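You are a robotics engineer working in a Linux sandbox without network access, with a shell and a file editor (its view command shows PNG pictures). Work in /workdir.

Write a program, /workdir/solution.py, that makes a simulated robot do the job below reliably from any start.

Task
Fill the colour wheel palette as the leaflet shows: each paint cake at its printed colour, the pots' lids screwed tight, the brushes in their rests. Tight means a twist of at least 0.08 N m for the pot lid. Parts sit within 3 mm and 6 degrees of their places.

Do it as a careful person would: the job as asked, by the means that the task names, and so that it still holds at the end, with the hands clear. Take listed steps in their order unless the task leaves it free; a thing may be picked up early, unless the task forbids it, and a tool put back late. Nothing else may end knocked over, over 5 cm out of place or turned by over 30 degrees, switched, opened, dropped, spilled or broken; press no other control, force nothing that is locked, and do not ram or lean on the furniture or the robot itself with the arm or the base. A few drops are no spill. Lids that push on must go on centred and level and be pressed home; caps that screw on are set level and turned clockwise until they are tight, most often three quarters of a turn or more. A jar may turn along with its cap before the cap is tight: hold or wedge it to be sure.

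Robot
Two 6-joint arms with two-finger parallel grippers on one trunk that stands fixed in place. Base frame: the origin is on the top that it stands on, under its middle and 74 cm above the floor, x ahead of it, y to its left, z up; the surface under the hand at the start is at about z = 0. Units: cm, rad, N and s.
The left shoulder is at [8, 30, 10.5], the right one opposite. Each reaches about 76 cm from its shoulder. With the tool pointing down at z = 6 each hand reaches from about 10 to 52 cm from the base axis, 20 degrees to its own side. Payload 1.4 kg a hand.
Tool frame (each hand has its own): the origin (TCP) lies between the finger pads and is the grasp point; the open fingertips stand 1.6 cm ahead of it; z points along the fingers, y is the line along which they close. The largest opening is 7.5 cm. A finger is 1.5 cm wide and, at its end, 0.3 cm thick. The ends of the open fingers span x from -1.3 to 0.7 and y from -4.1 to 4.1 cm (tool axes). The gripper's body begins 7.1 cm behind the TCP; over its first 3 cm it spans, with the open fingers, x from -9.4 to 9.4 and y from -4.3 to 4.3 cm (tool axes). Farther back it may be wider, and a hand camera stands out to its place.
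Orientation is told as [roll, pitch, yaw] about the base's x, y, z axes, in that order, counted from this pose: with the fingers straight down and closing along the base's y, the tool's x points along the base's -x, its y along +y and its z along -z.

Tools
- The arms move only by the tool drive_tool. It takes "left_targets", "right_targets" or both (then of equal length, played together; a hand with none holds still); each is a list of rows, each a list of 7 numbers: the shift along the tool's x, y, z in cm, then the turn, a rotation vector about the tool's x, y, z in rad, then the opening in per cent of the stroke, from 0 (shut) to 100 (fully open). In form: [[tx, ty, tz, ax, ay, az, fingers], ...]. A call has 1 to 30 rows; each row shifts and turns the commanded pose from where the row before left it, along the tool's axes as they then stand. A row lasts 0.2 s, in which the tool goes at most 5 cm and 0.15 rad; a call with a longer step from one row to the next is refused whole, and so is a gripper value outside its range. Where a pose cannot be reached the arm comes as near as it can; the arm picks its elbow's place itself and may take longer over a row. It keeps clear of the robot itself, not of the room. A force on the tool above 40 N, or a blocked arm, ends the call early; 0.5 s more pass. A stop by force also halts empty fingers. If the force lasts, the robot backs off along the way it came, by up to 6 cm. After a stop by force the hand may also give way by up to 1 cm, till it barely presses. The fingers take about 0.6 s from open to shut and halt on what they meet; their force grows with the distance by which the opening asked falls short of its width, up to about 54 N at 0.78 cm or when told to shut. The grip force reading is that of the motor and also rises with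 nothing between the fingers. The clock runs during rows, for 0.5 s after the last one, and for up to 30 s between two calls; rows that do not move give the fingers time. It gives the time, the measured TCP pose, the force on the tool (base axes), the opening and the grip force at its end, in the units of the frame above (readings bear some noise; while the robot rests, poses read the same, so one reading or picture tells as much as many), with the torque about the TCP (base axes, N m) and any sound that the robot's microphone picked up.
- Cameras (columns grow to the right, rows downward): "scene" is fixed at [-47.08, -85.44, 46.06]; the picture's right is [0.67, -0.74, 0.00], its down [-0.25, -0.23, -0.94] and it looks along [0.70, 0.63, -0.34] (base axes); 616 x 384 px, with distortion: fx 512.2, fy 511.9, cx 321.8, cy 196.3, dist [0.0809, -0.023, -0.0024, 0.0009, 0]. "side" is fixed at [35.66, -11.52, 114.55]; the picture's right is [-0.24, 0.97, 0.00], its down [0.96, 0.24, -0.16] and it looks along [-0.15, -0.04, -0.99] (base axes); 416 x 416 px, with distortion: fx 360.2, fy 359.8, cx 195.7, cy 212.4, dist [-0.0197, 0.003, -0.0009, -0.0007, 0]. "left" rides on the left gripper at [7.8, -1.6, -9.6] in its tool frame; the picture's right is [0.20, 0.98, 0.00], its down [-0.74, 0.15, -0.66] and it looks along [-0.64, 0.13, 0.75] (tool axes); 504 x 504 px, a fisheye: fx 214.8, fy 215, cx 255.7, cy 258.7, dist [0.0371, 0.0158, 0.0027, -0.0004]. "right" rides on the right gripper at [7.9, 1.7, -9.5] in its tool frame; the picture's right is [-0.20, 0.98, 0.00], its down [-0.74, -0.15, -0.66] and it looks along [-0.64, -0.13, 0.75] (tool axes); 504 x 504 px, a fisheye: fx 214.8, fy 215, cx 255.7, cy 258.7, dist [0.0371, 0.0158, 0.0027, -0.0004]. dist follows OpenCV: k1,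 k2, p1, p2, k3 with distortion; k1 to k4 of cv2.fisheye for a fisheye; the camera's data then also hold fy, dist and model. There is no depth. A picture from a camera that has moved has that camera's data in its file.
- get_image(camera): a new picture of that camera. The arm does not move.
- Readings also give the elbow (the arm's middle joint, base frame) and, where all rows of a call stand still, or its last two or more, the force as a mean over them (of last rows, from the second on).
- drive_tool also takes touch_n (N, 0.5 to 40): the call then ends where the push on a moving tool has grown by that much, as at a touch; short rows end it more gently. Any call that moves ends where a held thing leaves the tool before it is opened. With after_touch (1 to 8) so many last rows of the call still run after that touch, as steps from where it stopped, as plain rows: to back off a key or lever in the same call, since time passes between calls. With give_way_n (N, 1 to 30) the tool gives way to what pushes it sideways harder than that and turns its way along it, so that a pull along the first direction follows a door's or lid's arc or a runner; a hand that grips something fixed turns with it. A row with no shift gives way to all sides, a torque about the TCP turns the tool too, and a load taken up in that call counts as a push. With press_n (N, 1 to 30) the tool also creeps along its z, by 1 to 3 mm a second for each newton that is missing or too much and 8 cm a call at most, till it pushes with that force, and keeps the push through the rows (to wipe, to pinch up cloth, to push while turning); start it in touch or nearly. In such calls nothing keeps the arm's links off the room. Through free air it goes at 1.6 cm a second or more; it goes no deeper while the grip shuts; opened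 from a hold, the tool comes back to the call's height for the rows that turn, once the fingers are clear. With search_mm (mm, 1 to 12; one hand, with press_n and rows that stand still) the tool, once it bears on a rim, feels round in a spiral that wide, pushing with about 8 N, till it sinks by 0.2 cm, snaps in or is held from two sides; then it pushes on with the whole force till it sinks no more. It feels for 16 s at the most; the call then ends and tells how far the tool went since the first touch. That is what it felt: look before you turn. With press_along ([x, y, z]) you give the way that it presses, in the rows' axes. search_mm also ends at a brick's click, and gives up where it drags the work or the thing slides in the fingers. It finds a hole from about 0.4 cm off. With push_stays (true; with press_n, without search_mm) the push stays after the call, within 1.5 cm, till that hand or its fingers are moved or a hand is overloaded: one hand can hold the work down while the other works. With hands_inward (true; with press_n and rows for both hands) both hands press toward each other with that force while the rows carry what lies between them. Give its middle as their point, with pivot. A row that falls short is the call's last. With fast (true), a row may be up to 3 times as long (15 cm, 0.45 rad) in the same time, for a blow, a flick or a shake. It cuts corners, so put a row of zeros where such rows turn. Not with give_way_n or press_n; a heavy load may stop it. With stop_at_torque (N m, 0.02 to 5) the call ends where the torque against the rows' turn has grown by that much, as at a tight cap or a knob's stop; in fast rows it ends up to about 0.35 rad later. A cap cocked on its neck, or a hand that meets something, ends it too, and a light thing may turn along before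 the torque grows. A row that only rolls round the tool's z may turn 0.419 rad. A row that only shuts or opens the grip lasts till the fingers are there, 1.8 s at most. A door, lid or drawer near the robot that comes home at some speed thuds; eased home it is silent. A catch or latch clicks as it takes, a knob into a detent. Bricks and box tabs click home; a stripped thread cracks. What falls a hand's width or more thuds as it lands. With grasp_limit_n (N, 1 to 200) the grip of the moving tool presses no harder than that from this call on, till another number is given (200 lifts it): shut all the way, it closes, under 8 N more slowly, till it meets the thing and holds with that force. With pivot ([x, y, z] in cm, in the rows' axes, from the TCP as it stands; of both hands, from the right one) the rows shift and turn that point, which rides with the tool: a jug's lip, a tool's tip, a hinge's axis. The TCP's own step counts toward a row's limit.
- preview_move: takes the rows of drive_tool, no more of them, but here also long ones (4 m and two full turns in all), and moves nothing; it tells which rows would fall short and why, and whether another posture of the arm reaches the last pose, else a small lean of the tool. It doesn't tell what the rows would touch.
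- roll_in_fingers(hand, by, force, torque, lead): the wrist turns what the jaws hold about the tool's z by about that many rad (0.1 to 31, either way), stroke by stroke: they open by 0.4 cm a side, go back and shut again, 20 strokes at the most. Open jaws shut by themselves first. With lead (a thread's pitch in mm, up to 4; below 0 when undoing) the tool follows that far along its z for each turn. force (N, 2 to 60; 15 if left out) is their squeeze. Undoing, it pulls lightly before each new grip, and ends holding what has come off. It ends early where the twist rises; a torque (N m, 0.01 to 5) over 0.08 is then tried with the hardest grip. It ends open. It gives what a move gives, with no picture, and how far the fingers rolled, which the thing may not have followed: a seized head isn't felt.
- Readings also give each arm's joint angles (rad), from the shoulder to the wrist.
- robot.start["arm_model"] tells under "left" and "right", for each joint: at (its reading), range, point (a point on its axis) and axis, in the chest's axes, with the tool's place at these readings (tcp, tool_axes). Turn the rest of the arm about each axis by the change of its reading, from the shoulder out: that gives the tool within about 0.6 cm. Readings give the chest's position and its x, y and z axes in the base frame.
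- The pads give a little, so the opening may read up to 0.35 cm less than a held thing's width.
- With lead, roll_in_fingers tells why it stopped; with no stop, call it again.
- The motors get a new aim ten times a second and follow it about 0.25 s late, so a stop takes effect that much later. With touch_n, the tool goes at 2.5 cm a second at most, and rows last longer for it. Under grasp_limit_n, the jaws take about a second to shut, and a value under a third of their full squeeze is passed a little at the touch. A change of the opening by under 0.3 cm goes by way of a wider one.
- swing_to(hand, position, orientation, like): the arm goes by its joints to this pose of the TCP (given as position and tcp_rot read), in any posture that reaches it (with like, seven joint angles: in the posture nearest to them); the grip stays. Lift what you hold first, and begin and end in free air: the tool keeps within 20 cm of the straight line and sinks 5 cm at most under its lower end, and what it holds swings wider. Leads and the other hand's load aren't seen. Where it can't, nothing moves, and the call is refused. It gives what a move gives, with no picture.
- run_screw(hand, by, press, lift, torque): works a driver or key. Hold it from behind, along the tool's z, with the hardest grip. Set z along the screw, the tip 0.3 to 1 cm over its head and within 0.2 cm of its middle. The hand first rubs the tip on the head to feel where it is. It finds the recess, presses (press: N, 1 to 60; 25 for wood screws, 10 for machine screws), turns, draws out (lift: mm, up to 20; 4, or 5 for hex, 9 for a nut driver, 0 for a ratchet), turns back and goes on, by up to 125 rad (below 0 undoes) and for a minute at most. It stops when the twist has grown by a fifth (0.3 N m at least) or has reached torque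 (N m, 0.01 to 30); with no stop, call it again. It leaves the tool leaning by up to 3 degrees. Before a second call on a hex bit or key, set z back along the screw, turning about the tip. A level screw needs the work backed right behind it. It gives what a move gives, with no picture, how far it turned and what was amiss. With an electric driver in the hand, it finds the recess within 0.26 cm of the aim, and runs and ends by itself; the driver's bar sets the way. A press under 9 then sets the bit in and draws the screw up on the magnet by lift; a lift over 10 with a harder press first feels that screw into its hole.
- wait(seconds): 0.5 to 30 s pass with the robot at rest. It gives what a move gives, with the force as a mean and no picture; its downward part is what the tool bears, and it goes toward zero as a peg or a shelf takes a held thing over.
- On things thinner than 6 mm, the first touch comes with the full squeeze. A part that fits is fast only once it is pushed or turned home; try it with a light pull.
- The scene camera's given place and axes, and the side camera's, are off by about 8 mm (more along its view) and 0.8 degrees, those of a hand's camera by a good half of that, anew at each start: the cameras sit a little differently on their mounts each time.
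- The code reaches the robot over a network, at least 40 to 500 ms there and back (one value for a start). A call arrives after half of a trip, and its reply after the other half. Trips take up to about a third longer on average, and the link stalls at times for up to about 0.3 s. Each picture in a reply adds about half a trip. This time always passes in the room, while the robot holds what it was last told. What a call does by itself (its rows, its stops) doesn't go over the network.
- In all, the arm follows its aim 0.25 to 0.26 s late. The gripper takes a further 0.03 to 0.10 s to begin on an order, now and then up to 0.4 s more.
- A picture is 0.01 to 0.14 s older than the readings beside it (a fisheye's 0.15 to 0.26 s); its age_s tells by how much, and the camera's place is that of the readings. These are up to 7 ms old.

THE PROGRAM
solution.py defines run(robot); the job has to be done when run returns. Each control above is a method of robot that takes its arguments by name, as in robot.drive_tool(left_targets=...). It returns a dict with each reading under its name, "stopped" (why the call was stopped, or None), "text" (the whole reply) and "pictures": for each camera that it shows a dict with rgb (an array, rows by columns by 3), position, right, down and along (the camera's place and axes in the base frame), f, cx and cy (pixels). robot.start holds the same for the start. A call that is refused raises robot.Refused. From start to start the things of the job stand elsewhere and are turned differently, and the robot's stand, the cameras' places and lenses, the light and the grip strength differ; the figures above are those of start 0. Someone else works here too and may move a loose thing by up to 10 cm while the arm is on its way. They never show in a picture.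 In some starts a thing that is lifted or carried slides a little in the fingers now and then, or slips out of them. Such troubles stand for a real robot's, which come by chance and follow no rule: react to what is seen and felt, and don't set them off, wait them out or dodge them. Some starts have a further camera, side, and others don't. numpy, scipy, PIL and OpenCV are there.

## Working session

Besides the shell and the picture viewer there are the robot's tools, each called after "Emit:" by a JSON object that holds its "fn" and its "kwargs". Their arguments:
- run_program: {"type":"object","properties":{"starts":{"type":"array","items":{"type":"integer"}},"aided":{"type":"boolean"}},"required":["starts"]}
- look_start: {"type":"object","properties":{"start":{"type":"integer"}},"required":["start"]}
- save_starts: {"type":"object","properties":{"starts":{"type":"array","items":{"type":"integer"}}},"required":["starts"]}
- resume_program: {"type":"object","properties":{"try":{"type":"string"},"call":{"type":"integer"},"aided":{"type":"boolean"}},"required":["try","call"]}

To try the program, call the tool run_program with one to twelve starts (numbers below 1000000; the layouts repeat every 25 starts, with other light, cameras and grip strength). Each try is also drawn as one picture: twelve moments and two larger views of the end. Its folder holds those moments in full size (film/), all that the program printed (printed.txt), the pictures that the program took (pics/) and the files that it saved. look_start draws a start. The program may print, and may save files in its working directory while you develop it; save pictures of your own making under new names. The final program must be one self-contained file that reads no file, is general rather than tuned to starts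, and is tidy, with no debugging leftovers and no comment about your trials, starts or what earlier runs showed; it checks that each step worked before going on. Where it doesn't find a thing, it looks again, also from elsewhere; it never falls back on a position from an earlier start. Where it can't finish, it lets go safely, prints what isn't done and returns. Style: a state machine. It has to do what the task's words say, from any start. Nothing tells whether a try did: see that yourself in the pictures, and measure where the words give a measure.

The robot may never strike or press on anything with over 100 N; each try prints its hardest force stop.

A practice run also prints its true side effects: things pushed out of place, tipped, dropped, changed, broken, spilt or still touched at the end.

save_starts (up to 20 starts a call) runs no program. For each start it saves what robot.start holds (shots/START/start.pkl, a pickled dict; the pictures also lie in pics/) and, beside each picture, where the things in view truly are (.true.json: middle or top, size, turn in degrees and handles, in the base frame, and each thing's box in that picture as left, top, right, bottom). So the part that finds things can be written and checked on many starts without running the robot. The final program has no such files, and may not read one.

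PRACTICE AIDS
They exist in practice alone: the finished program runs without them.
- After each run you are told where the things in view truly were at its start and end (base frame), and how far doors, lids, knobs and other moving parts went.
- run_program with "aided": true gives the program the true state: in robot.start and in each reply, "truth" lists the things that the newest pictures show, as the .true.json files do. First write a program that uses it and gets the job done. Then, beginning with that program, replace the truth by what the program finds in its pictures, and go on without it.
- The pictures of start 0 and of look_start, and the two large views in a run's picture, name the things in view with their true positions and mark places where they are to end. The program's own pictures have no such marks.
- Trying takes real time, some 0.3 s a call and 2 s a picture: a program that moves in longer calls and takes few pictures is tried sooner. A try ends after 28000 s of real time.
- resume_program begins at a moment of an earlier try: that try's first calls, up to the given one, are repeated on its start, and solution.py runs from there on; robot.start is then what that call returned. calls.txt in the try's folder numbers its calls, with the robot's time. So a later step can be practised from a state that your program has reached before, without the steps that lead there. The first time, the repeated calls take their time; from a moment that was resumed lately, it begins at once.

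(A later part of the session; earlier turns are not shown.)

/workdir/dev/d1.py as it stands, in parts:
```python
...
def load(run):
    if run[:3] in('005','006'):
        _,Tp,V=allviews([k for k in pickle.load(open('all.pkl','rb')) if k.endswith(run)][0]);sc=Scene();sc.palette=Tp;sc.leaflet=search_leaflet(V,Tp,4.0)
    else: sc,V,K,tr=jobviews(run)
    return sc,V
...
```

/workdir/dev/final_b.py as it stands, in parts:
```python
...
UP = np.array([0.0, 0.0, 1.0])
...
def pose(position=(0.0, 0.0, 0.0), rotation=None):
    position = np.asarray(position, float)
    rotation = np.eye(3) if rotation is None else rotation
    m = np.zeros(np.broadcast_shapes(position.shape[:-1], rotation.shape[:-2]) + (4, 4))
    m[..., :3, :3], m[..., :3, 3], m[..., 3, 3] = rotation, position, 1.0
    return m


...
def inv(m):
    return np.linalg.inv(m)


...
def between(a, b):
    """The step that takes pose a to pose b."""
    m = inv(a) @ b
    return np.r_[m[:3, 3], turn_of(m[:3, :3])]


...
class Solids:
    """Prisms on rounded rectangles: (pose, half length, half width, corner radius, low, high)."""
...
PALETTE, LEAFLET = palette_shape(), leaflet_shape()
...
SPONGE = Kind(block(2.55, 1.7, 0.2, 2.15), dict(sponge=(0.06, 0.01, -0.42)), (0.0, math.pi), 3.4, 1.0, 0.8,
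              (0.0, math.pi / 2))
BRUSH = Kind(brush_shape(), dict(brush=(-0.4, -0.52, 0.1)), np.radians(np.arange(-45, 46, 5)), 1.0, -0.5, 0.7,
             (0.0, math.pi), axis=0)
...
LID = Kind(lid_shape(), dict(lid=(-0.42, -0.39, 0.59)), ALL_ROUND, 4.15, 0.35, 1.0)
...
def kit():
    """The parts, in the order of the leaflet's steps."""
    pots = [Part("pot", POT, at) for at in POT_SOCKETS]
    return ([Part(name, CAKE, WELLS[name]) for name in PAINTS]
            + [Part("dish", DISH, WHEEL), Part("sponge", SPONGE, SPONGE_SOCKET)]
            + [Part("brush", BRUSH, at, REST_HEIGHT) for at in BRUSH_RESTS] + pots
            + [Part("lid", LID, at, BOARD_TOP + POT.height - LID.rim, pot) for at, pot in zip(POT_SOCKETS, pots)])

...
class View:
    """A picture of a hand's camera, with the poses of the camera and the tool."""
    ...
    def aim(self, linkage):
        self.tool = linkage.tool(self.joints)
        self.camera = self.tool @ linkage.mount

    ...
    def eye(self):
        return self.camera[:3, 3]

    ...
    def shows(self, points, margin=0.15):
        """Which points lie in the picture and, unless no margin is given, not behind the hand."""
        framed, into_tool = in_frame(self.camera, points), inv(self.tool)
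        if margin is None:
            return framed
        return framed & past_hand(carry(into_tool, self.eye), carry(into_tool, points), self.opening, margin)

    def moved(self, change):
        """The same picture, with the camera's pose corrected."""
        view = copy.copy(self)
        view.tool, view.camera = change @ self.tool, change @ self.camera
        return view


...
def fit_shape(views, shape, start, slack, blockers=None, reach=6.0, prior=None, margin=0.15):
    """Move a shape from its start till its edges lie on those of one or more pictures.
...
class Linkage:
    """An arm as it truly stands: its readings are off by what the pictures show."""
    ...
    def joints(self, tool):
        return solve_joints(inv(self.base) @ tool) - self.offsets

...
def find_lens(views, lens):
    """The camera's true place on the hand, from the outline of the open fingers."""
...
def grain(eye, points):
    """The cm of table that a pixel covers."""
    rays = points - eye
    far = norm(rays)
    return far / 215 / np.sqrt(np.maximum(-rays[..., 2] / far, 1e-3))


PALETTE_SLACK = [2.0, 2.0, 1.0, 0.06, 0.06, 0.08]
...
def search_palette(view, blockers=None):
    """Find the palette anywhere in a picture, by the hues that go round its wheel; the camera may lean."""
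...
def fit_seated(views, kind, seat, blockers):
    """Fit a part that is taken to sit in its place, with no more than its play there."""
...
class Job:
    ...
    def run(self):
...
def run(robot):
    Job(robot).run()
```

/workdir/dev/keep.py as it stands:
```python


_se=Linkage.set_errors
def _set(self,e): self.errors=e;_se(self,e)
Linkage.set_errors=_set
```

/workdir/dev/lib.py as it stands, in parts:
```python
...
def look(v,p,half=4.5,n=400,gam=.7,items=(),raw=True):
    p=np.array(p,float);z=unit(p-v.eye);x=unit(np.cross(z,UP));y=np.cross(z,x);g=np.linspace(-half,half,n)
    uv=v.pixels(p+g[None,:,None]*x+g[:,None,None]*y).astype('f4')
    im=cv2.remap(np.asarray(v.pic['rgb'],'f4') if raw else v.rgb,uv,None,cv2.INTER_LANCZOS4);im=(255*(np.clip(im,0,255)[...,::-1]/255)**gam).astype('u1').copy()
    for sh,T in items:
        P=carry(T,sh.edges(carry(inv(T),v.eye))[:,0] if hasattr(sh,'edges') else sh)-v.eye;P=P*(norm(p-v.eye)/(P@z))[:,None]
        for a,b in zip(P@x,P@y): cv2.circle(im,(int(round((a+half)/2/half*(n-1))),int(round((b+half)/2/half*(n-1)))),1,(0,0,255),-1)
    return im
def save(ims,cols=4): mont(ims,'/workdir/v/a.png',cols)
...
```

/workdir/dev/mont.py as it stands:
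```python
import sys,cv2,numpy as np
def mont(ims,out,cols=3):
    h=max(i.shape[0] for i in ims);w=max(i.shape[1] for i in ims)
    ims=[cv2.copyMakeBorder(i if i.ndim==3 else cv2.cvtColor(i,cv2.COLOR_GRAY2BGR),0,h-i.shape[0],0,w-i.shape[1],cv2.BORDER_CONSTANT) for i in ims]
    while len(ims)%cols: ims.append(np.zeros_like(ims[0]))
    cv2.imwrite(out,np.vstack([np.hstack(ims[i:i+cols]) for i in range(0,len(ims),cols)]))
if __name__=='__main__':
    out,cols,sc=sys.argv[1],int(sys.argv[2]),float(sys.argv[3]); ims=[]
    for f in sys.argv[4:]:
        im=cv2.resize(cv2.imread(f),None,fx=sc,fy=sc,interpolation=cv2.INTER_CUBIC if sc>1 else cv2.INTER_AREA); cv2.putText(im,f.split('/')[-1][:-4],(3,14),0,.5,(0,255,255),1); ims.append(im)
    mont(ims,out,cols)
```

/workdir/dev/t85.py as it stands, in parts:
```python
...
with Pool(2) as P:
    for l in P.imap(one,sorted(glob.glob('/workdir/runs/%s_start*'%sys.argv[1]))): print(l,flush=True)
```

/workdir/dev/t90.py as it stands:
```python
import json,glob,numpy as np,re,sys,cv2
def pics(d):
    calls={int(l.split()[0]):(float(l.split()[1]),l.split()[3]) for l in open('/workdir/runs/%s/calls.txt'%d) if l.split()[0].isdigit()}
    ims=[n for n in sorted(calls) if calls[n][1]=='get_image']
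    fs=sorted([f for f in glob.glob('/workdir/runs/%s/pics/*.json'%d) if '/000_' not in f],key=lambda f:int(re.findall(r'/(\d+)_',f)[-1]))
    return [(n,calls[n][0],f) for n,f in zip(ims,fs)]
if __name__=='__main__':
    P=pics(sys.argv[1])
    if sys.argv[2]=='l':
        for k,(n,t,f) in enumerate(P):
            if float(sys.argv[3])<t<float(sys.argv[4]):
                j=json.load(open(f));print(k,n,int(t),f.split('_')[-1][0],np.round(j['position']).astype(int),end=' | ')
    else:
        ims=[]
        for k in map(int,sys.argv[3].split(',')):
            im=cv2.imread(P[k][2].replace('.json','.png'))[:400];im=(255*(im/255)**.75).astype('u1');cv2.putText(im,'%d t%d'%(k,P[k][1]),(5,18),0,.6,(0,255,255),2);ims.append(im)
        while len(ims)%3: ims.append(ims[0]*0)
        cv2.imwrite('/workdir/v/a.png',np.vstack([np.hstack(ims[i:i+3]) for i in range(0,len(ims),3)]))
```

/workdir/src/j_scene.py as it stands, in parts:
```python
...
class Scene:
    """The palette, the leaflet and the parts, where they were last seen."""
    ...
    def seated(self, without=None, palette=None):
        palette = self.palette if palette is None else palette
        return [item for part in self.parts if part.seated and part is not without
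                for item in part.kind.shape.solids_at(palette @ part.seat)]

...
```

Emit:
{"fn": "run_program", "kwargs": {"starts": [212,213,214,215,216,217,218,219,220,221,227,236]}}

```text
start 212: the program ran to its end; ended at 1134 s after 665 calls; force stops 0; side effects: none; picture: runs/026_start212/film.png
truly, at the start (base frame, cm): colour wheel palette middle [29.0, -23.0, 1.3], turned -90.0 degrees; yellow paint cake middle [36.0, 10.7, 0.9], turned -84.0 degrees; orange paint cake middle [25.6, -2.5, 0.9], turned -86.0 degrees; red paint cake middle [6.6, -43.9, 0.9], turned -94.0 degrees; pink paint cake middle [29.9, 5.0, 0.9], turned -102.0 degrees; purple paint cake middle [10.0, 17.2, 0.9], turned -134.0 degrees; blue paint cake middle [14.1, 2.1, 0.9], turned 47.0 degrees; teal paint cake middle [17.1, -59.9, 0.9], turned -174.0 degrees; green paint cake middle [10.8, -50.9, 0.9], turned -92.0 degrees; white paint cake middle [32.6, -1.9, 0.9], turned -71.0 degrees; black paint cake middle [22.5, 14.9, 0.9], turned -94.0 degrees; brown paint cake middle [23.5, 5.3, 0.9], turned -98.0 degrees; grey paint cake middle [8.3, -10.7, 0.9], turned -6.0 degrees; mixing dish middle [45.0, 5.9, 1.0], turned -10.0 degrees; water pot middle [24.3, -45.3, 2.5], turned -73.0 degrees; water pot middle [24.4, -53.0, 2.5], turned -83.0 degrees
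truly, at the end (base frame, cm): colour wheel palette middle [29.0, -23.0, 1.3], turned -90.0 degrees; yellow paint cake middle [38.3, -18.0, 2.1], turned -133.0 degrees; orange paint cake middle [36.3, -23.1, 2.1], turned -126.0 degrees; red paint cake middle [31.2, -25.2, 2.1], turned 45.0 degrees; pink paint cake middle [26.1, -23.0, 2.1], turned -140.0 degrees; purple paint cake middle [24.0, -18.0, 2.1], turned -70.0 degrees; blue paint cake middle [26.1, -12.9, 2.1], turned -12.0 degrees; teal paint cake middle [31.2, -10.8, 2.1], turned -105.0 degrees; green paint cake middle [36.3, -12.9, 2.1], turned -15.0 degrees; white paint cake middle [40.0, -9.1, 2.1], turned -158.0 degrees; black paint cake middle [40.0, -26.9, 2.1], turned -12.0 degrees; brown paint cake middle [22.4, -26.8, 2.1], turned 179.0 degrees; grey paint cake middle [22.4, -9.2, 2.1], turned -39.0 degrees; mixing dish middle [31.2, -18.0, 2.2], turned -47.0 degrees; water pot middle [31.2, -34.8, 3.7], turned 0.0 degrees; water pot middle [39.0, -34.8, 3.7], turned 89.0 degrees
dish: the right arm fell short: out of reach
black: it is no longer in its place
the palette is filled

start 213: the program ran to its end; ended at 1012 s after 629 calls; force stops 0; side effects: none; picture: runs/026_start213/film.png
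truly, at the start (base frame, cm): colour wheel palette middle [34.0, -18.0, 1.3], turned -90.0 degrees; yellow paint cake middle [35.4, 11.8, 0.9], turned -97.0 degrees; orange paint cake middle [28.6, 3.3, 0.9], turned -85.0 degrees; red paint cake middle [15.9, -40.1, 0.9], turned 12.0 degrees; pink paint cake middle [22.1, 15.5, 0.9], turned 128.0 degrees; purple paint cake middle [15.6, 9.9, 0.9], turned 122.0 degrees; blue paint cake middle [22.5, 8.0, 0.9], turned 138.0 degrees; teal paint cake middle [18.5, -46.7, 0.9], turned -123.0 degrees; green paint cake middle [28.6, -60.8, 0.9], turned 15.0 degrees; white paint cake middle [38.3, 4.5, 0.9], turned -50.0 degrees; black paint cake middle [40.5, 20.9, 0.9], turned -91.0 degrees; brown paint cake middle [29.7, 15.3, 0.9], turned -104.0 degrees; grey paint cake middle [13.0, -6.6, 0.9], turned 177.0 degrees; mixing dish middle [42.8, 12.9, 1.0], turned 49.0 degrees; water pot middle [31.3, -43.5, 2.5], turned -97.0 degrees; water pot middle [33.3, -50.6, 2.5], turned -97.0 degrees
truly, at the end (base frame, cm): colour wheel palette middle [34.0, -18.0, 1.3], turned -90.0 degrees; yellow paint cake middle [43.4, -12.9, 2.1], turned -151.0 degrees; orange paint cake middle [41.4, -18.1, 2.1], turned -125.0 degrees; red paint cake middle [36.2, -20.2, 2.1], turned 10.0 degrees; pink paint cake middle [31.1, -18.1, 2.1], turned 86.0 degrees; purple paint cake middle [29.0, -13.1, 2.1], turned 71.0 degrees; blue paint cake middle [31.1, -7.9, 2.1], turned 87.0 degrees; teal paint cake middle [36.2, -5.8, 2.1], turned -44.0 degrees; green paint cake middle [41.3, -7.9, 2.1], turned 63.0 degrees; white paint cake middle [45.0, -4.2, 2.1], turned -112.0 degrees; black paint cake middle [45.0, -21.8, 2.1], turned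 -131.0 degrees; brown paint cake middle [27.4, -21.8, 2.1], turned -158.0 degrees; grey paint cake middle [27.4, -4.3, 2.1], turned 127.0 degrees; mixing dish middle [36.2, -12.9, 2.2], turned 16.0 degrees; water pot middle [36.2, -29.8, 3.7], turned -91.0 degrees; water pot middle [44.0, -29.8, 3.7], turned 89.0 degrees
brush: it does not sit in its place
the palette is filled

start 214: the program ran to its end; ended at 1164 s after 616 calls; force stops 0; side effects: none; picture: runs/026_start214/film.png
truly, at the start (base frame, cm): colour wheel palette middle [34.0, -8.0, 1.3], turned -90.0 degrees; yellow paint cake middle [41.6, 19.1, 0.9], turned -57.0 degrees; orange paint cake middle [25.9, 13.9, 0.9], turned -34.0 degrees; red paint cake middle [11.2, -19.2, 0.9], turned -119.0 degrees; pink paint cake middle [40.3, 25.7, 0.9], turned -155.0 degrees; purple paint cake middle [14.6, 26.2, 0.9], turned -102.0 degrees; blue paint cake middle [20.8, 24.6, 0.9], turned -120.0 degrees; teal paint cake middle [15.8, -41.6, 0.9], turned -126.0 degrees; green paint cake middle [22.9, -51.2, 0.9], turned -32.0 degrees; white paint cake middle [35.0, 18.6, 0.9], turned -82.0 degrees; black paint cake middle [45.8, 33.2, 0.9], turned -99.0 degrees; brown paint cake middle [26.7, 21.0, 0.9], turned -91.0 degrees; grey paint cake middle [16.1, 13.7, 0.9], turned 174.0 degrees; mixing dish middle [4.4, 14.8, 1.0], turned -173.0 degrees; water pot middle [25.3, -32.1, 2.5], turned -23.0 degrees; water pot middle [27.4, -39.2, 2.5], turned -86.0 degrees
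truly, at the end (base frame, cm): colour wheel palette middle [34.0, -8.0, 1.3], turned -90.0 degrees; yellow paint cake middle [43.3, -3.0, 2.1], turned -92.0 degrees; orange paint cake middle [41.3, -8.1, 2.1], turned -60.0 degrees; red paint cake middle [36.2, -10.2, 2.1], turned -161.0 degrees; pink paint cake middle [31.1, -8.1, 2.1], turned 166.0 degrees; purple paint cake middle [29.0, -3.1, 2.1], turned 157.0 degrees; blue paint cake middle [31.0, 2.1, 2.1], turned -168.0 degrees; teal paint cake middle [36.2, 4.3, 2.1], turned -115.0 degrees; green paint cake middle [41.3, 2.1, 2.1], turned 28.0 degrees; white paint cake middle [44.9, 5.8, 2.1], turned -131.0 degrees; black paint cake middle [45.0, -11.8, 2.1], turned -147.0 degrees; brown paint cake middle [27.5, -11.8, 2.1], turned -70.0 degrees; grey paint cake middle [27.3, 5.8, 2.1], turned 120.0 degrees; mixing dish middle [36.2, -3.0, 2.2], turned 88.0 degrees; water pot middle [44.0, -19.8, 3.7], turned -1.0 degrees; water pot middle [36.2, -19.8, 3.7], turned -91.0 degrees
the palette is filled

start 215: the program ran to its end; ended at 1026 s after 644 calls; force stops 0; side effects: none; picture: runs/026_start215/film.png
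truly, at the start (base frame, cm): colour wheel palette middle [28.5, -23.0, 1.3], turned -89.0 degrees; yellow paint cake middle [39.5, 2.2, 0.9], turned -156.0 degrees; orange paint cake middle [21.7, 0.2, 0.9], turned -73.0 degrees; red paint cake middle [6.3, -41.9, 0.9], turned 5.0 degrees; pink paint cake middle [29.5, 13.1, 0.9], turned -34.0 degrees; purple paint cake middle [4.0, 11.3, 0.9], turned 23.0 degrees; blue paint cake middle [16.3, 11.3, 0.9], turned -73.0 degrees; teal paint cake middle [-2.1, -36.4, 0.9], turned 76.0 degrees; green paint cake middle [6.3, -56.8, 0.9], turned 83.0 degrees; white paint cake middle [27.6, -2.0, 0.9], turned -88.0 degrees; black paint cake middle [46.8, 16.7, 0.9], turned -118.0 degrees; brown paint cake middle [23.1, 6.5, 0.9], turned -92.0 degrees; grey paint cake middle [9.8, -8.9, 0.9], turned -39.0 degrees; mixing dish middle [23.3, 20.3, 1.0], turned 91.0 degrees; water pot middle [23.6, -48.8, 2.5], turned 27.0 degrees; water pot middle [16.1, -56.7, 2.5], turned -23.0 degrees
truly, at the end (base frame, cm): colour wheel palette middle [28.5, -23.0, 1.3], turned -89.0 degrees; yellow paint cake middle [37.8, -18.0, 2.1], turned 101.0 degrees; orange paint cake middle [35.8, -23.0, 2.1], turned -82.0 degrees; red paint cake middle [30.7, -25.2, 2.1], turned 113.0 degrees; pink paint cake middle [25.6, -23.2, 2.1], turned -108.0 degrees; purple paint cake middle [23.4, -18.1, 2.1], turned 5.0 degrees; blue paint cake middle [25.5, -13.0, 2.1], turned -141.0 degrees; teal paint cake middle [30.5, -10.8, 2.1], turned 174.0 degrees; green paint cake middle [35.7, -12.9, 2.1], turned 139.0 degrees; white paint cake middle [39.4, -9.1, 2.1], turned 171.0 degrees; black paint cake middle [39.5, -26.7, 2.1], turned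 -160.0 degrees; brown paint cake middle [21.8, -26.9, 2.1], turned -97.0 degrees; grey paint cake middle [21.8, -9.4, 2.1], turned -51.0 degrees; mixing dish middle [30.7, -18.0, 2.2], turned 102.0 degrees; water pot middle [38.6, -34.7, 3.7], turned 179.0 degrees; water pot middle [30.8, -34.9, 3.7], turned 91.0 degrees
the palette is filled

start 216: the program ran to its end; ended at 1194 s after 751 calls; force stops 0; side effects: none; picture: runs/026_start216/film.png
truly, at the start (base frame, cm): colour wheel palette middle [29.0, -23.6, 1.3], turned -90.0 degrees; yellow paint cake middle [34.5, 4.8, 0.9], turned -107.0 degrees; orange paint cake middle [23.9, -3.0, 0.9], turned -102.0 degrees; red paint cake middle [10.8, -45.5, 0.9], turned 71.0 degrees; pink paint cake middle [32.0, 24.9, 0.9], turned 146.0 degrees; purple paint cake middle [11.5, 21.8, 0.9], turned 3.0 degrees; blue paint cake middle [9.3, 2.5, 0.9], turned -47.0 degrees; teal paint cake middle [2.4, -42.7, 0.9], turned 43.0 degrees; green paint cake middle [3.8, -56.3, 0.9], turned -29.0 degrees; white paint cake middle [32.5, -1.6, 0.9], turned -139.0 degrees; black paint cake middle [27.4, 16.4, 0.9], turned 124.0 degrees; brown paint cake middle [25.0, 2.9, 0.9], turned 175.0 degrees; grey paint cake middle [11.0, -11.0, 0.9], turned -84.0 degrees; mixing dish middle [43.1, 10.0, 1.0], turned -124.0 degrees; water pot middle [26.7, -46.0, 2.5], turned -71.0 degrees; water pot middle [19.6, -68.8, 2.5], turned -105.0 degrees
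truly, at the end (base frame, cm): colour wheel palette middle [29.0, -23.6, 1.3], turned -90.0 degrees; yellow paint cake middle [38.3, -18.6, 2.1], turned 160.0 degrees; orange paint cake middle [36.2, -23.6, 2.1], turned -100.0 degrees; red paint cake middle [31.2, -25.8, 2.1], turned -160.0 degrees; pink paint cake middle [26.0, -23.7, 2.1], turned 85.0 degrees; purple paint cake middle [24.0, -18.6, 2.1], turned 60.0 degrees; blue paint cake middle [26.1, -13.6, 2.1], turned -15.0 degrees; teal paint cake middle [31.0, -11.4, 2.1], turned -138.0 degrees; green paint cake middle [36.2, -13.4, 2.1], turned 44.0 degrees; white paint cake middle [39.9, -9.8, 2.1], turned 129.0 degrees; black paint cake middle [40.0, -27.3, 2.1], turned 66.0 degrees; brown paint cake middle [22.4, -27.5, 2.1], turned -175.0 degrees; grey paint cake middle [22.3, -9.9, 2.1], turned -110.0 degrees; mixing dish middle [31.1, -18.6, 2.2], turned -164.0 degrees; water pot middle [39.1, -35.4, 3.7], turned 89.0 degrees; water pot middle [31.3, -35.4, 3.7], turned -1.0 degrees
the palette is filled

start 217: the program ran to its end; ended at 1104 s after 618 calls; force stops 0; side effects: none; picture: runs/026_start217/film.png
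truly, at the start (base frame, cm): colour wheel palette middle [27.7, -25.6, 1.3], turned -95.0 degrees; yellow paint cake middle [37.9, 9.0, 0.9], turned -40.0 degrees; orange paint cake middle [23.0, 0.3, 0.9], turned -17.0 degrees; red paint cake middle [5.0, -47.4, 0.9], turned -109.0 degrees; pink paint cake middle [28.5, 23.9, 0.9], turned -136.0 degrees; purple paint cake middle [7.4, 8.6, 0.9], turned -66.0 degrees; blue paint cake middle [10.4, 1.9, 0.9], turned -73.0 degrees; teal paint cake middle [8.6, -60.8, 0.9], turned -63.0 degrees; green paint cake middle [14.4, -71.7, 0.9], turned 43.0 degrees; white paint cake middle [39.7, -1.6, 0.9], turned -11.0 degrees; black paint cake middle [46.0, 9.4, 0.9], turned 52.0 degrees; brown paint cake middle [27.9, 11.4, 0.9], turned -104.0 degrees; grey paint cake middle [16.5, -2.5, 0.9], turned -84.0 degrees; mixing dish middle [0.0, -12.6, 1.0], turned 174.0 degrees; water pot middle [22.9, -48.6, 2.5], turned -71.0 degrees; water pot middle [22.1, -58.5, 2.5], turned -77.0 degrees
truly, at the end (base frame, cm): colour wheel palette middle [27.7, -25.6, 1.3], turned -95.0 degrees; yellow paint cake middle [37.5, -21.4, 2.1], turned -96.0 degrees; orange paint cake middle [34.9, -26.2, 2.1], turned -71.0 degrees; red paint cake middle [29.7, -27.9, 2.1], turned 56.0 degrees; pink paint cake middle [24.8, -25.5, 2.1], turned 161.0 degrees; purple paint cake middle [23.2, -20.2, 2.1], turned -18.0 degrees; blue paint cake middle [25.6, -15.2, 2.1], turned -36.0 degrees; teal paint cake middle [30.8, -13.6, 2.1], turned 15.0 degrees; green paint cake middle [35.8, -16.0, 2.1], turned 102.0 degrees; white paint cake middle [39.7, -12.7, 2.1], turned -108.0 degrees; black paint cake middle [38.4, -30.2, 2.1], turned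 15.0 degrees; brown paint cake middle [20.8, -28.8, 2.1], turned -97.0 degrees; grey paint cake middle [22.2, -11.3, 2.1], turned -140.0 degrees; mixing dish middle [30.3, -20.7, 2.2], turned 2.0 degrees; water pot middle [28.9, -37.5, 3.7], turned -6.0 degrees; water pot middle [36.7, -38.1, 3.7], turned 84.0 degrees
the palette is filled

start 218: the program ran to its end; ended at 1233 s after 674 calls; force stops 0; side effects: none; picture: runs/026_start218/film.png
truly, at the start (base frame, cm): colour wheel palette middle [34.9, -8.6, 1.3], turned -89.0 degrees; yellow paint cake middle [41.9, 17.9, 0.9], turned -70.0 degrees; orange paint cake middle [16.4, 3.0, 0.9], turned -76.0 degrees; red paint cake middle [11.7, -17.8, 0.9], turned -84.0 degrees; pink paint cake middle [36.0, 35.3, 0.9], turned -122.0 degrees; purple paint cake middle [22.9, 24.0, 0.9], turned 78.0 degrees; blue paint cake middle [14.4, 21.7, 0.9], turned -104.0 degrees; teal paint cake middle [16.8, -30.0, 0.9], turned 168.0 degrees; green paint cake middle [14.6, -47.3, 0.9], turned 60.0 degrees; white paint cake middle [35.6, 14.0, 0.9], turned -74.0 degrees; black paint cake middle [50.6, 23.2, 0.9], turned -128.0 degrees; brown paint cake middle [29.4, 22.6, 0.9], turned -57.0 degrees; grey paint cake middle [27.8, 14.6, 0.9], turned -31.0 degrees; mixing dish middle [46.0, 30.5, 1.0], turned -87.0 degrees; water pot middle [29.9, -32.6, 2.5], turned -66.0 degrees; water pot middle [30.0, -40.1, 2.5], turned -99.0 degrees
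truly, at the end (base frame, cm): colour wheel palette middle [35.3, -5.7, 1.3], turned -90.0 degrees; yellow paint cake middle [44.7, -0.6, 2.1], turned -28.0 degrees; orange paint cake middle [42.6, -5.7, 2.1], turned -105.0 degrees; red paint cake middle [37.5, -7.9, 2.1], turned -143.0 degrees; pink paint cake middle [32.5, -5.8, 2.1], turned -179.0 degrees; purple paint cake middle [30.3, -0.7, 2.1], turned 11.0 degrees; blue paint cake middle [32.3, 4.4, 2.1], turned 117.0 degrees; teal paint cake middle [37.4, 6.5, 2.1], turned -91.0 degrees; green paint cake middle [42.5, 4.5, 2.1], turned -157.0 degrees; white paint cake middle [46.2, 8.1, 2.1], turned -35.0 degrees; black paint cake middle [46.3, -9.4, 2.1], turned -170.0 degrees; brown paint cake middle [28.7, -9.5, 2.1], turned -58.0 degrees; grey paint cake middle [28.6, 8.1, 2.1], turned 53.0 degrees; mixing dish middle [37.5, -0.7, 2.2], turned -139.0 degrees; water pot middle [45.4, -17.4, 3.7], turned -1.0 degrees; water pot middle [37.6, -17.5, 3.7], turned 0.0 degrees
red: it is no longer where it was seen
red: the palette is not to be made out
pot: it is no longer where it was seen
the palette is filled

start 219: the program ran to its end; ended at 1019 s after 665 calls; force stops 0; side effects: none; picture: runs/026_start219/film.png
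truly, at the start (base frame, cm): colour wheel palette middle [35.2, -17.6, 1.3], turned -94.0 degrees; yellow paint cake middle [45.3, 3.9, 0.9], turned -81.0 degrees; orange paint cake middle [39.9, 10.5, 0.9], turned -72.0 degrees; red paint cake middle [20.7, -49.4, 0.9], turned 94.0 degrees; pink paint cake middle [27.4, 17.4, 0.9], turned -78.0 degrees; purple paint cake middle [8.2, 7.0, 0.9], turned 9.0 degrees; blue paint cake middle [22.9, 8.0, 0.9], turned -86.0 degrees; teal paint cake middle [15.4, -40.6, 0.9], turned 179.0 degrees; green paint cake middle [33.3, -65.5, 0.9], turned -122.0 degrees; white paint cake middle [32.3, 5.6, 0.9], turned 93.0 degrees; black paint cake middle [41.9, 19.1, 0.9], turned 42.0 degrees; brown paint cake middle [14.7, -0.1, 0.9], turned -87.0 degrees; grey paint cake middle [16.1, 11.4, 0.9], turned -151.0 degrees; mixing dish middle [21.1, 27.4, 1.0], turned 43.0 degrees; water pot middle [25.1, -40.4, 2.5], turned -99.0 degrees; water pot middle [27.6, -51.6, 2.5], turned -103.0 degrees
truly, at the end (base frame, cm): colour wheel palette middle [35.2, -17.6, 1.3], turned -94.0 degrees; yellow paint cake middle [44.9, -13.4, 2.1], turned -102.0 degrees; orange paint cake middle [42.4, -18.3, 2.1], turned -83.0 degrees; red paint cake middle [37.2, -20.0, 2.1], turned 160.0 degrees; pink paint cake middle [32.3, -17.6, 2.1], turned -121.0 degrees; purple paint cake middle [30.6, -12.2, 2.1], turned 55.0 degrees; blue paint cake middle [33.1, -7.3, 2.1], turned -159.0 degrees; teal paint cake middle [38.2, -5.7, 2.1], turned -142.0 degrees; green paint cake middle [43.2, -8.1, 2.1], turned -82.0 degrees; white paint cake middle [47.2, -4.6, 2.1], turned 27.0 degrees; black paint cake middle [45.8, -22.2, 2.1], turned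 7.0 degrees; brown paint cake middle [28.3, -21.0, 2.1], turned -149.0 degrees; grey paint cake middle [29.5, -3.4, 2.1], turned 145.0 degrees; mixing dish middle [37.7, -12.8, 2.2], turned -113.0 degrees; water pot middle [36.6, -29.6, 3.7], turned -95.0 degrees; water pot middle [44.3, -30.1, 3.7], turned -6.0 degrees
the palette is filled

start 220: the program ran to its end; ended at 1075 s after 659 calls; force stops 0; side effects: none; picture: runs/026_start220/film.png
truly, at the start (base frame, cm): colour wheel palette middle [31.3, -14.5, 1.3], turned 87.0 degrees; yellow paint cake middle [35.4, 17.8, 0.9], turned -34.0 degrees; orange paint cake middle [16.6, 8.6, 0.9], turned -111.0 degrees; red paint cake middle [18.4, -37.0, 0.9], turned 13.0 degrees; pink paint cake middle [34.3, 26.4, 0.9], turned -91.0 degrees; purple paint cake middle [24.2, 30.2, 0.9], turned -97.0 degrees; blue paint cake middle [13.1, 16.4, 0.9], turned -99.0 degrees; teal paint cake middle [19.3, -45.2, 0.9], turned -140.0 degrees; green paint cake middle [10.5, -47.1, 0.9], turned -47.0 degrees; white paint cake middle [30.3, 10.4, 0.9], turned 46.0 degrees; black paint cake middle [22.7, 23.1, 0.9], turned 120.0 degrees; brown paint cake middle [29.2, 17.6, 0.9], turned -83.0 degrees; grey paint cake middle [22.6, 14.6, 0.9], turned -99.0 degrees; mixing dish middle [44.3, 27.1, 1.0], turned 15.0 degrees; water pot middle [26.8, -36.8, 2.5], turned -74.0 degrees; water pot middle [29.3, -53.0, 2.5], turned 127.0 degrees
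truly, at the end (base frame, cm): colour wheel palette middle [31.3, -14.5, 1.3], turned 87.0 degrees; yellow paint cake middle [21.6, -19.1, 2.1], turned -85.0 degrees; orange paint cake middle [24.0, -14.1, 2.1], turned -164.0 degrees; red paint cake middle [29.2, -12.2, 2.1], turned 92.0 degrees; pink paint cake middle [34.1, -14.5, 2.1], turned -137.0 degrees; purple paint cake middle [36.0, -19.7, 2.1], turned 157.0 degrees; blue paint cake middle [33.7, -24.7, 2.1], turned -15.0 degrees; teal paint cake middle [28.5, -26.6, 2.1], turned -12.0 degrees; green paint cake middle [23.5, -24.3, 2.1], turned 59.0 degrees; white paint cake middle [19.7, -27.9, 2.1], turned 57.0 degrees; black paint cake middle [20.4, -10.2, 2.1], turned 36.0 degrees; brown paint cake middle [38.1, -11.1, 2.1], turned -140.0 degrees; grey paint cake middle [37.2, -28.6, 2.1], turned -112.0 degrees; mixing dish middle [28.9, -19.5, 2.2], turned -52.0 degrees; water pot middle [29.6, -2.6, 3.7], turned -4.0 degrees; water pot middle [21.9, -2.3, 3.7], turned 176.0 degrees
the palette is filled

start 221: the program ran to its end; ended at 1224 s after 600 calls; force stops 0; side effects: none; picture: runs/026_start221/film.png
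truly, at the start (base frame, cm): colour wheel palette middle [29.0, -23.0, 1.3], turned -90.0 degrees; yellow paint cake middle [29.8, 10.7, 0.9], turned -63.0 degrees; orange paint cake middle [22.8, -0.2, 0.9], turned 50.0 degrees; red paint cake middle [16.3, -49.2, 0.9], turned 98.0 degrees; pink paint cake middle [19.3, 20.6, 0.9], turned -153.0 degrees; purple paint cake middle [15.6, 14.1, 0.9], turned 23.0 degrees; blue paint cake middle [16.4, 7.1, 0.9], turned -96.0 degrees; teal paint cake middle [9.1, -41.8, 0.9], turned 79.0 degrees; green paint cake middle [12.5, -56.3, 0.9], turned -126.0 degrees; white paint cake middle [30.1, 1.5, 0.9], turned 82.0 degrees; black paint cake middle [29.3, 20.2, 0.9], turned 126.0 degrees; brown paint cake middle [23.7, 7.0, 0.9], turned -74.0 degrees; grey paint cake middle [11.7, -1.9, 0.9], turned -43.0 degrees; mixing dish middle [43.8, 7.9, 1.0], turned 118.0 degrees; water pot middle [24.1, -44.3, 2.5], turned 164.0 degrees; water pot middle [24.6, -63.4, 2.5], turned -95.0 degrees
truly, at the end (base frame, cm): colour wheel palette middle [29.0, -23.0, 1.3], turned -90.0 degrees; yellow paint cake middle [38.4, -18.0, 2.1], turned -125.0 degrees; orange paint cake middle [36.3, -23.1, 2.1], turned 41.0 degrees; red paint cake middle [31.2, -25.2, 2.1], turned -146.0 degrees; pink paint cake middle [26.1, -23.1, 2.1], turned 122.0 degrees; purple paint cake middle [24.0, -18.0, 2.1], turned -38.0 degrees; blue paint cake middle [26.0, -12.9, 2.1], turned -152.0 degrees; teal paint cake middle [31.2, -10.8, 2.1], turned -167.0 degrees; green paint cake middle [36.2, -12.9, 2.1], turned -78.0 degrees; white paint cake middle [40.0, -9.3, 2.1], turned -13.0 degrees; black paint cake middle [40.0, -26.9, 2.1],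 turned 52.0 degrees; brown paint cake middle [22.4, -26.8, 2.1], turned -74.0 degrees; grey paint cake middle [22.4, -9.2, 2.1], turned -77.0 degrees; mixing dish middle [31.2, -18.0, 2.2], turned 107.0 degrees; water pot middle [39.0, -34.8, 3.7], turned -91.0 degrees; water pot middle [31.2, -34.8, 3.7], turned -1.0 degrees
teal: the right arm fell short: out of reach
the palette is filled

start 227: the program ran to its end; ended at 1236 s after 690 calls; force stops 0; side effects: none; picture: runs/026_start227/film.png
truly, at the start (base frame, cm): colour wheel palette middle [34.4, -18.4, 1.3], turned -43.0 degrees; yellow paint cake middle [19.6, 10.8, 0.9], turned -26.0 degrees; orange paint cake middle [15.9, -4.0, 0.9], turned -48.0 degrees; red paint cake middle [43.6, -42.9, 0.9], turned 143.0 degrees; pink paint cake middle [2.5, 16.5, 0.9], turned -139.0 degrees; purple paint cake middle [-10.8, 1.7, 0.9], turned 10.0 degrees; blue paint cake middle [6.9, -7.0, 0.9], turned 42.0 degrees; teal paint cake middle [39.0, -48.5, 0.9], turned -141.0 degrees; green paint cake middle [49.8, -59.4, 0.9], turned -120.0 degrees; white paint cake middle [19.8, 1.5, 0.9], turned -49.0 degrees; black paint cake middle [10.1, 14.5, 0.9], turned 28.0 degrees; brown paint cake middle [8.8, 2.9, 0.9], turned -63.0 degrees; grey paint cake middle [10.4, -12.6, 0.9], turned 164.0 degrees; mixing dish middle [-2.7, -14.8, 1.0], turned 177.0 degrees; water pot middle [50.7, -37.1, 2.5], turned -10.0 degrees; water pot middle [53.1, -47.9, 2.5], turned -59.0 degrees
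truly, at the end (base frame, cm): colour wheel palette middle [34.4, -18.4, 1.3], turned -43.0 degrees; yellow paint cake middle [37.0, -8.1, 2.1], turned -99.0 degrees; orange paint cake middle [39.4, -13.1, 2.1], turned -100.0 degrees; red paint cake middle [37.4, -18.3, 2.1], turned -160.0 degrees; pink paint cake middle [32.4, -20.6, 2.1], turned 175.0 degrees; purple paint cake middle [27.3, -18.7, 2.1], turned 107.0 degrees; blue paint cake middle [25.0, -13.6, 2.1], turned 109.0 degrees; teal paint cake middle [26.9, -8.6, 2.1], turned -73.0 degrees; green paint cake middle [31.9, -6.1, 2.1], turned -67.0 degrees; white paint cake middle [31.7, -1.0, 2.1], turned -113.0 degrees; black paint cake middle [44.6, -12.9, 2.1], turned -94.0 degrees; brown paint cake middle [32.8, -25.8, 2.1], turned -60.0 degrees; grey paint cake middle [19.8, -13.9, 2.1], turned 179.0 degrees; mixing dish middle [32.2, -13.4, 2.2], turned 76.0 degrees; water pot middle [49.8, -19.0, 3.7], turned 46.0 degrees; water pot middle [44.5, -24.7, 3.7], turned 47.0 degrees
brown: it is no longer where it was seen
brush: it does not sit in its place
the palette is filled

start 236: the program ran to its end; ended at 1600 s after 901 calls; force stops 0; side effects: none; picture: runs/026_start236/film.png
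truly, at the start (base frame, cm): colour wheel palette middle [37.3, -9.8, 1.3], turned -45.0 degrees; yellow paint cake middle [20.1, 7.9, 0.9], turned -33.0 degrees; orange paint cake middle [18.6, 1.3, 0.9], turned 125.0 degrees; red paint cake middle [28.2, -28.3, 0.9], turned -64.0 degrees; pink paint cake middle [12.4, 20.7, 0.9], turned -19.0 degrees; purple paint cake middle [-0.2, 11.5, 0.9], turned 13.0 degrees; blue paint cake middle [9.5, -10.2, 0.9], turned -37.0 degrees; teal paint cake middle [55.0, -38.6, 0.9], turned -144.0 degrees; green paint cake middle [36.1, -53.1, 0.9], turned -102.0 degrees; white paint cake middle [26.1, 16.6, 0.9], turned -131.0 degrees; black paint cake middle [28.7, 30.7, 0.9], turned -133.0 degrees; brown paint cake middle [13.7, 11.9, 0.9], turned 176.0 degrees; grey paint cake middle [13.8, -15.0, 0.9], turned -39.0 degrees; mixing dish middle [-1.6, -14.5, 1.0], turned 124.0 degrees; water pot middle [49.0, -31.9, 2.5], turned -57.0 degrees; water pot middle [61.6, -34.8, 2.5], turned -23.0 degrees
truly, at the end (base frame, cm): colour wheel palette middle [37.3, -9.8, 1.3], turned -45.0 degrees; yellow paint cake middle [40.4, 0.4, 2.1], turned -98.0 degrees; orange paint cake middle [42.5, -4.7, 2.1], turned 89.0 degrees; red paint cake middle [40.3, -9.8, 2.1], turned -28.0 degrees; pink paint cake middle [35.2, -11.9, 2.1], turned 54.0 degrees; purple paint cake middle [30.2, -9.7, 2.1], turned 103.0 degrees; blue paint cake middle [28.1, -4.6, 2.1], turned -31.0 degrees; teal paint cake middle [30.2, 0.5, 2.1], turned -67.0 degrees; green paint cake middle [35.3, 2.6, 2.1], turned -50.0 degrees; white paint cake middle [35.4, 7.8, 2.1], turned -125.0 degrees; black paint cake middle [47.8, -4.7, 2.1], turned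 164.0 degrees; brown paint cake middle [35.2, -17.2, 2.1], turned 150.0 degrees; grey paint cake middle [22.8, -4.6, 2.1], turned -4.0 degrees; mixing dish middle [35.3, -4.6, 2.2], turned -103.0 degrees; water pot middle [52.7, -11.1, 3.7], turned -45.0 degrees; water pot middle [47.1, -16.6, 3.7], turned 44.0 degrees
lid: it is no longer where it was seen
teal: it is no longer in its place
brush: it is no longer in its place
brush: it is no longer in its place
brush: it is no longer in its place
brush: it is no longer in its place
brush: it is no longer in its place
the palette is filled
```

```bash
cd /workdir/dev; cat t85.py; cat > t97.py <<'E'
from lib import *
from t90 import pics
import multiprocessing as mp
def view(f):
    side='left' if 'left' in f.split('/')[-1] else 'right'
    p=geo.load(f.replace('.json','.png'));cam=pose(p['position'],np.array([p['right'],p['down'],p['along']]).T)
    N=Linkage(side);q=N.joints(cam@inv(N.mount));v=View(p,side,N,q,7.4);v.pic=p;v.N=N;return v
def one(run):
    P=pics(run);V=[view(f) for _,_,f in P[-4:]];W=[];parts=kit()
    for p in parts: p.seated=True
    sc=Scene();sc.parts=parts;good=[]
    for v in V:
        f=search_palette(v)
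        if f is not None: good.append(v)
    try:
        lens=find_lens(good,good[0].N.lens)
        for v in good: v.N.lens=lens;v.aim(v.N)
    except Exception as e: print('lens',e)
    for v in good:
        f=search_palette(v)
        if f is None: continue
        f=fit_shape(v,PALETTE,f.place,PALETTE_SLACK,Solids(sc.seated(palette=f.place)),3.0);w=v.moved(inv(f.place));w.pic=v.pic;W.append(w)
    out=[];ims=[]
    for p in parts:
        if p.kind in (SPONGE,BRUSH,LID):
            seat=p.seat[:3,3]+p.kind.height*UP;vs=[w for w in W if w.shows(seat) and grain(w.eye,seat)<.16]
            if not vs: out.append(p.name+' -');continue
            f=fit_seated(vs,p.kind,p.seat,Solids(sc.seated(p,np.eye(4))+PALETTE.solids*(p.kind is not BRUSH)));b=between(p.seat,f.place)
            out.append('%s %.2f,%.2f,%.2f y%.0f s%.2f n%d'%(p.name,*b[:3],math.degrees(b[5]),f.share,len(vs)))
    for pts,h in (([p.seat[:3,3] for p in parts if p.kind is BRUSH],10),([p.seat[:3,3]*(1,1,.6) for p in parts if p.kind in(LID,SPONGE)],10)):
        m=np.mean(pts,0);w=max(W,key=lambda w:w.shows(np.array(pts)).sum()-5*grain(w.eye,m));im=look(w,m,h,315);cv2.putText(im,run[-3:],(5,18),0,.6,(0,255,255),2);ims.append(im)
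    return run[-3:]+' | '+' | '.join(out),ims
if __name__=='__main__':
    ims=[]
    with mp.Pool(2) as Q:
        for l,i in Q.imap(one,[d.split('/')[-1] for d in sorted(glob.glob('/workdir/runs/%s_start*'%sys.argv[1]))]): print(l,flush=True);ims+=i
    save(ims,6)
E
timeout 240 python t97.py 026
```

```text
from lib import *
from multiprocessing import Pool
def one(d):
    R=Run(d.split('/')[-1]);ins=[s for s in R.states if s['name']=='inspect'][-1];V=[R.view(k) for k,v in enumerate(R.V) if v['state'] is ins]
    job=rejob(R,ins['n']);job.witnesses=[]
    for v in V: job.witness(v)
    o=[]
    for p in job.scene.parts:
        if p.kind in(BRUSH,SPONGE,LID):
            f,a,c=job.examine(p);b=between(p.seat,f.place);o.append('%s %.2f %.2f %.2f %d (%.2f)'%(p.name[0],b[0],b[1],b[2],round(math.degrees(b[5])),f.share))
    return d[-3:]+' '+' | '.join(o)
with Pool(2) as P:
    for l in P.imap(one,sorted(glob.glob('/workdir/runs/%s_start*'%sys.argv[1]))): print(l,flush=True)
212 | sponge - | brush 0.05,-0.10,-0.03 y0 s0.87 n2 | brush 0.15,-0.17,0.01 y-0 s0.79 n2 | lid - | lid -
213 | sponge 0.00,-0.07,0.10 y0 s0.95 n2 | brush -0.16,-0.06,0.04 y0 s0.90 n3 | brush 0.06,-0.10,-0.01 y0 s0.90 n3 | lid -0.04,-0.04,-0.02 y-0 s0.74 n2 | lid -0.10,-0.00,0.01 y0 s0.74 n3
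214 | sponge 0.04,-0.04,0.07 y1 s0.96 n3 | brush -0.08,-0.04,0.06 y0 s0.90 n3 | brush 0.10,-0.04,-0.01 y0 s0.90 n2 | lid -0.07,-0.17,0.11 y-0 s0.89 n2 | lid -0.16,-0.10,0.25 y0 s0.64 n2
215 | sponge 0.06,-0.03,0.05 y-0 s0.84 n1 | brush -0.15,-0.06,0.00 y0 s0.83 n2 | brush 0.00,-0.09,0.06 y0 s0.80 n2 | lid - | lid -0.13,-0.03,0.20 y0 s0.83 n1
216 | sponge - | brush 0.05,-0.06,0.02 y1 s0.95 n1 | brush 0.14,-0.15,0.03 y-0 s0.94 n1 | lid - | lid -
217 | sponge -0.07,0.00,0.03 y-0 s0.95 n1 | brush -0.07,-0.08,0.03 y0 s0.91 n2 | brush -0.14,-0.06,0.04 y0 s0.94 n2 | lid -0.03,-0.08,-0.01 y-0 s0.81 n2 | lid -0.05,-0.04,0.02 y-0 s0.62 n2
218 | sponge 0.05,-0.04,0.03 y0 s0.86 n3 | brush 0.03,-0.03,-0.00 y0 s0.95 n1 | brush 0.05,-0.02,0.02 y-0 s0.95 n1 | lid -0.04,-0.15,0.16 y-0 s0.96 n1 | lid -0.06,-0.06,0.01 y0 s0.66 n2
219 | sponge 0.04,-0.08,0.08 y1 s0.78 n2 | brush 0.07,-0.05,0.00 y0 s0.92 n3 | brush -0.03,-0.06,0.02 y0 s0.89 n3 | lid -0.01,-0.02,-0.06 y-0 s0.85 n2 | lid -0.05,-0.03,-0.02 y0 s0.74 n2
220 | sponge 0.04,-0.03,0.04 y0 s0.88 n1 | brush 0.03,-0.16,-0.02 y0 s0.91 n1 | brush 0.02,-0.13,-0.02 y0 s0.88 n1 | lid -0.07,-0.06,0.02 y-0 s0.74 n2 | lid -0.10,0.02,0.04 y-0 s0.82 n2
221 | sponge - | brush 0.05,-0.06,0.01 y0 s0.90 n1 | brush 0.13,-0.12,0.03 y-0 s0.73 n1 | lid - | lid -
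227 | sponge 0.02,-0.04,0.10 y-1 s0.91 n2 | brush -0.12,-0.11,0.01 y-0 s0.85 n2 | brush -0.08,-0.15,-0.01 y-0 s0.94 n2 | lid -0.20,-0.07,0.17 y0 s0.86 n1 | lid -0.17,-0.01,0.02 y-0 s0.76 n2
236 | sponge - | brush -0.22,-0.04,-0.02 y-0 s0.67 n2 | brush -0.20,0.00,0.00 y0 s0.00 n2 | lid - | lid -
```

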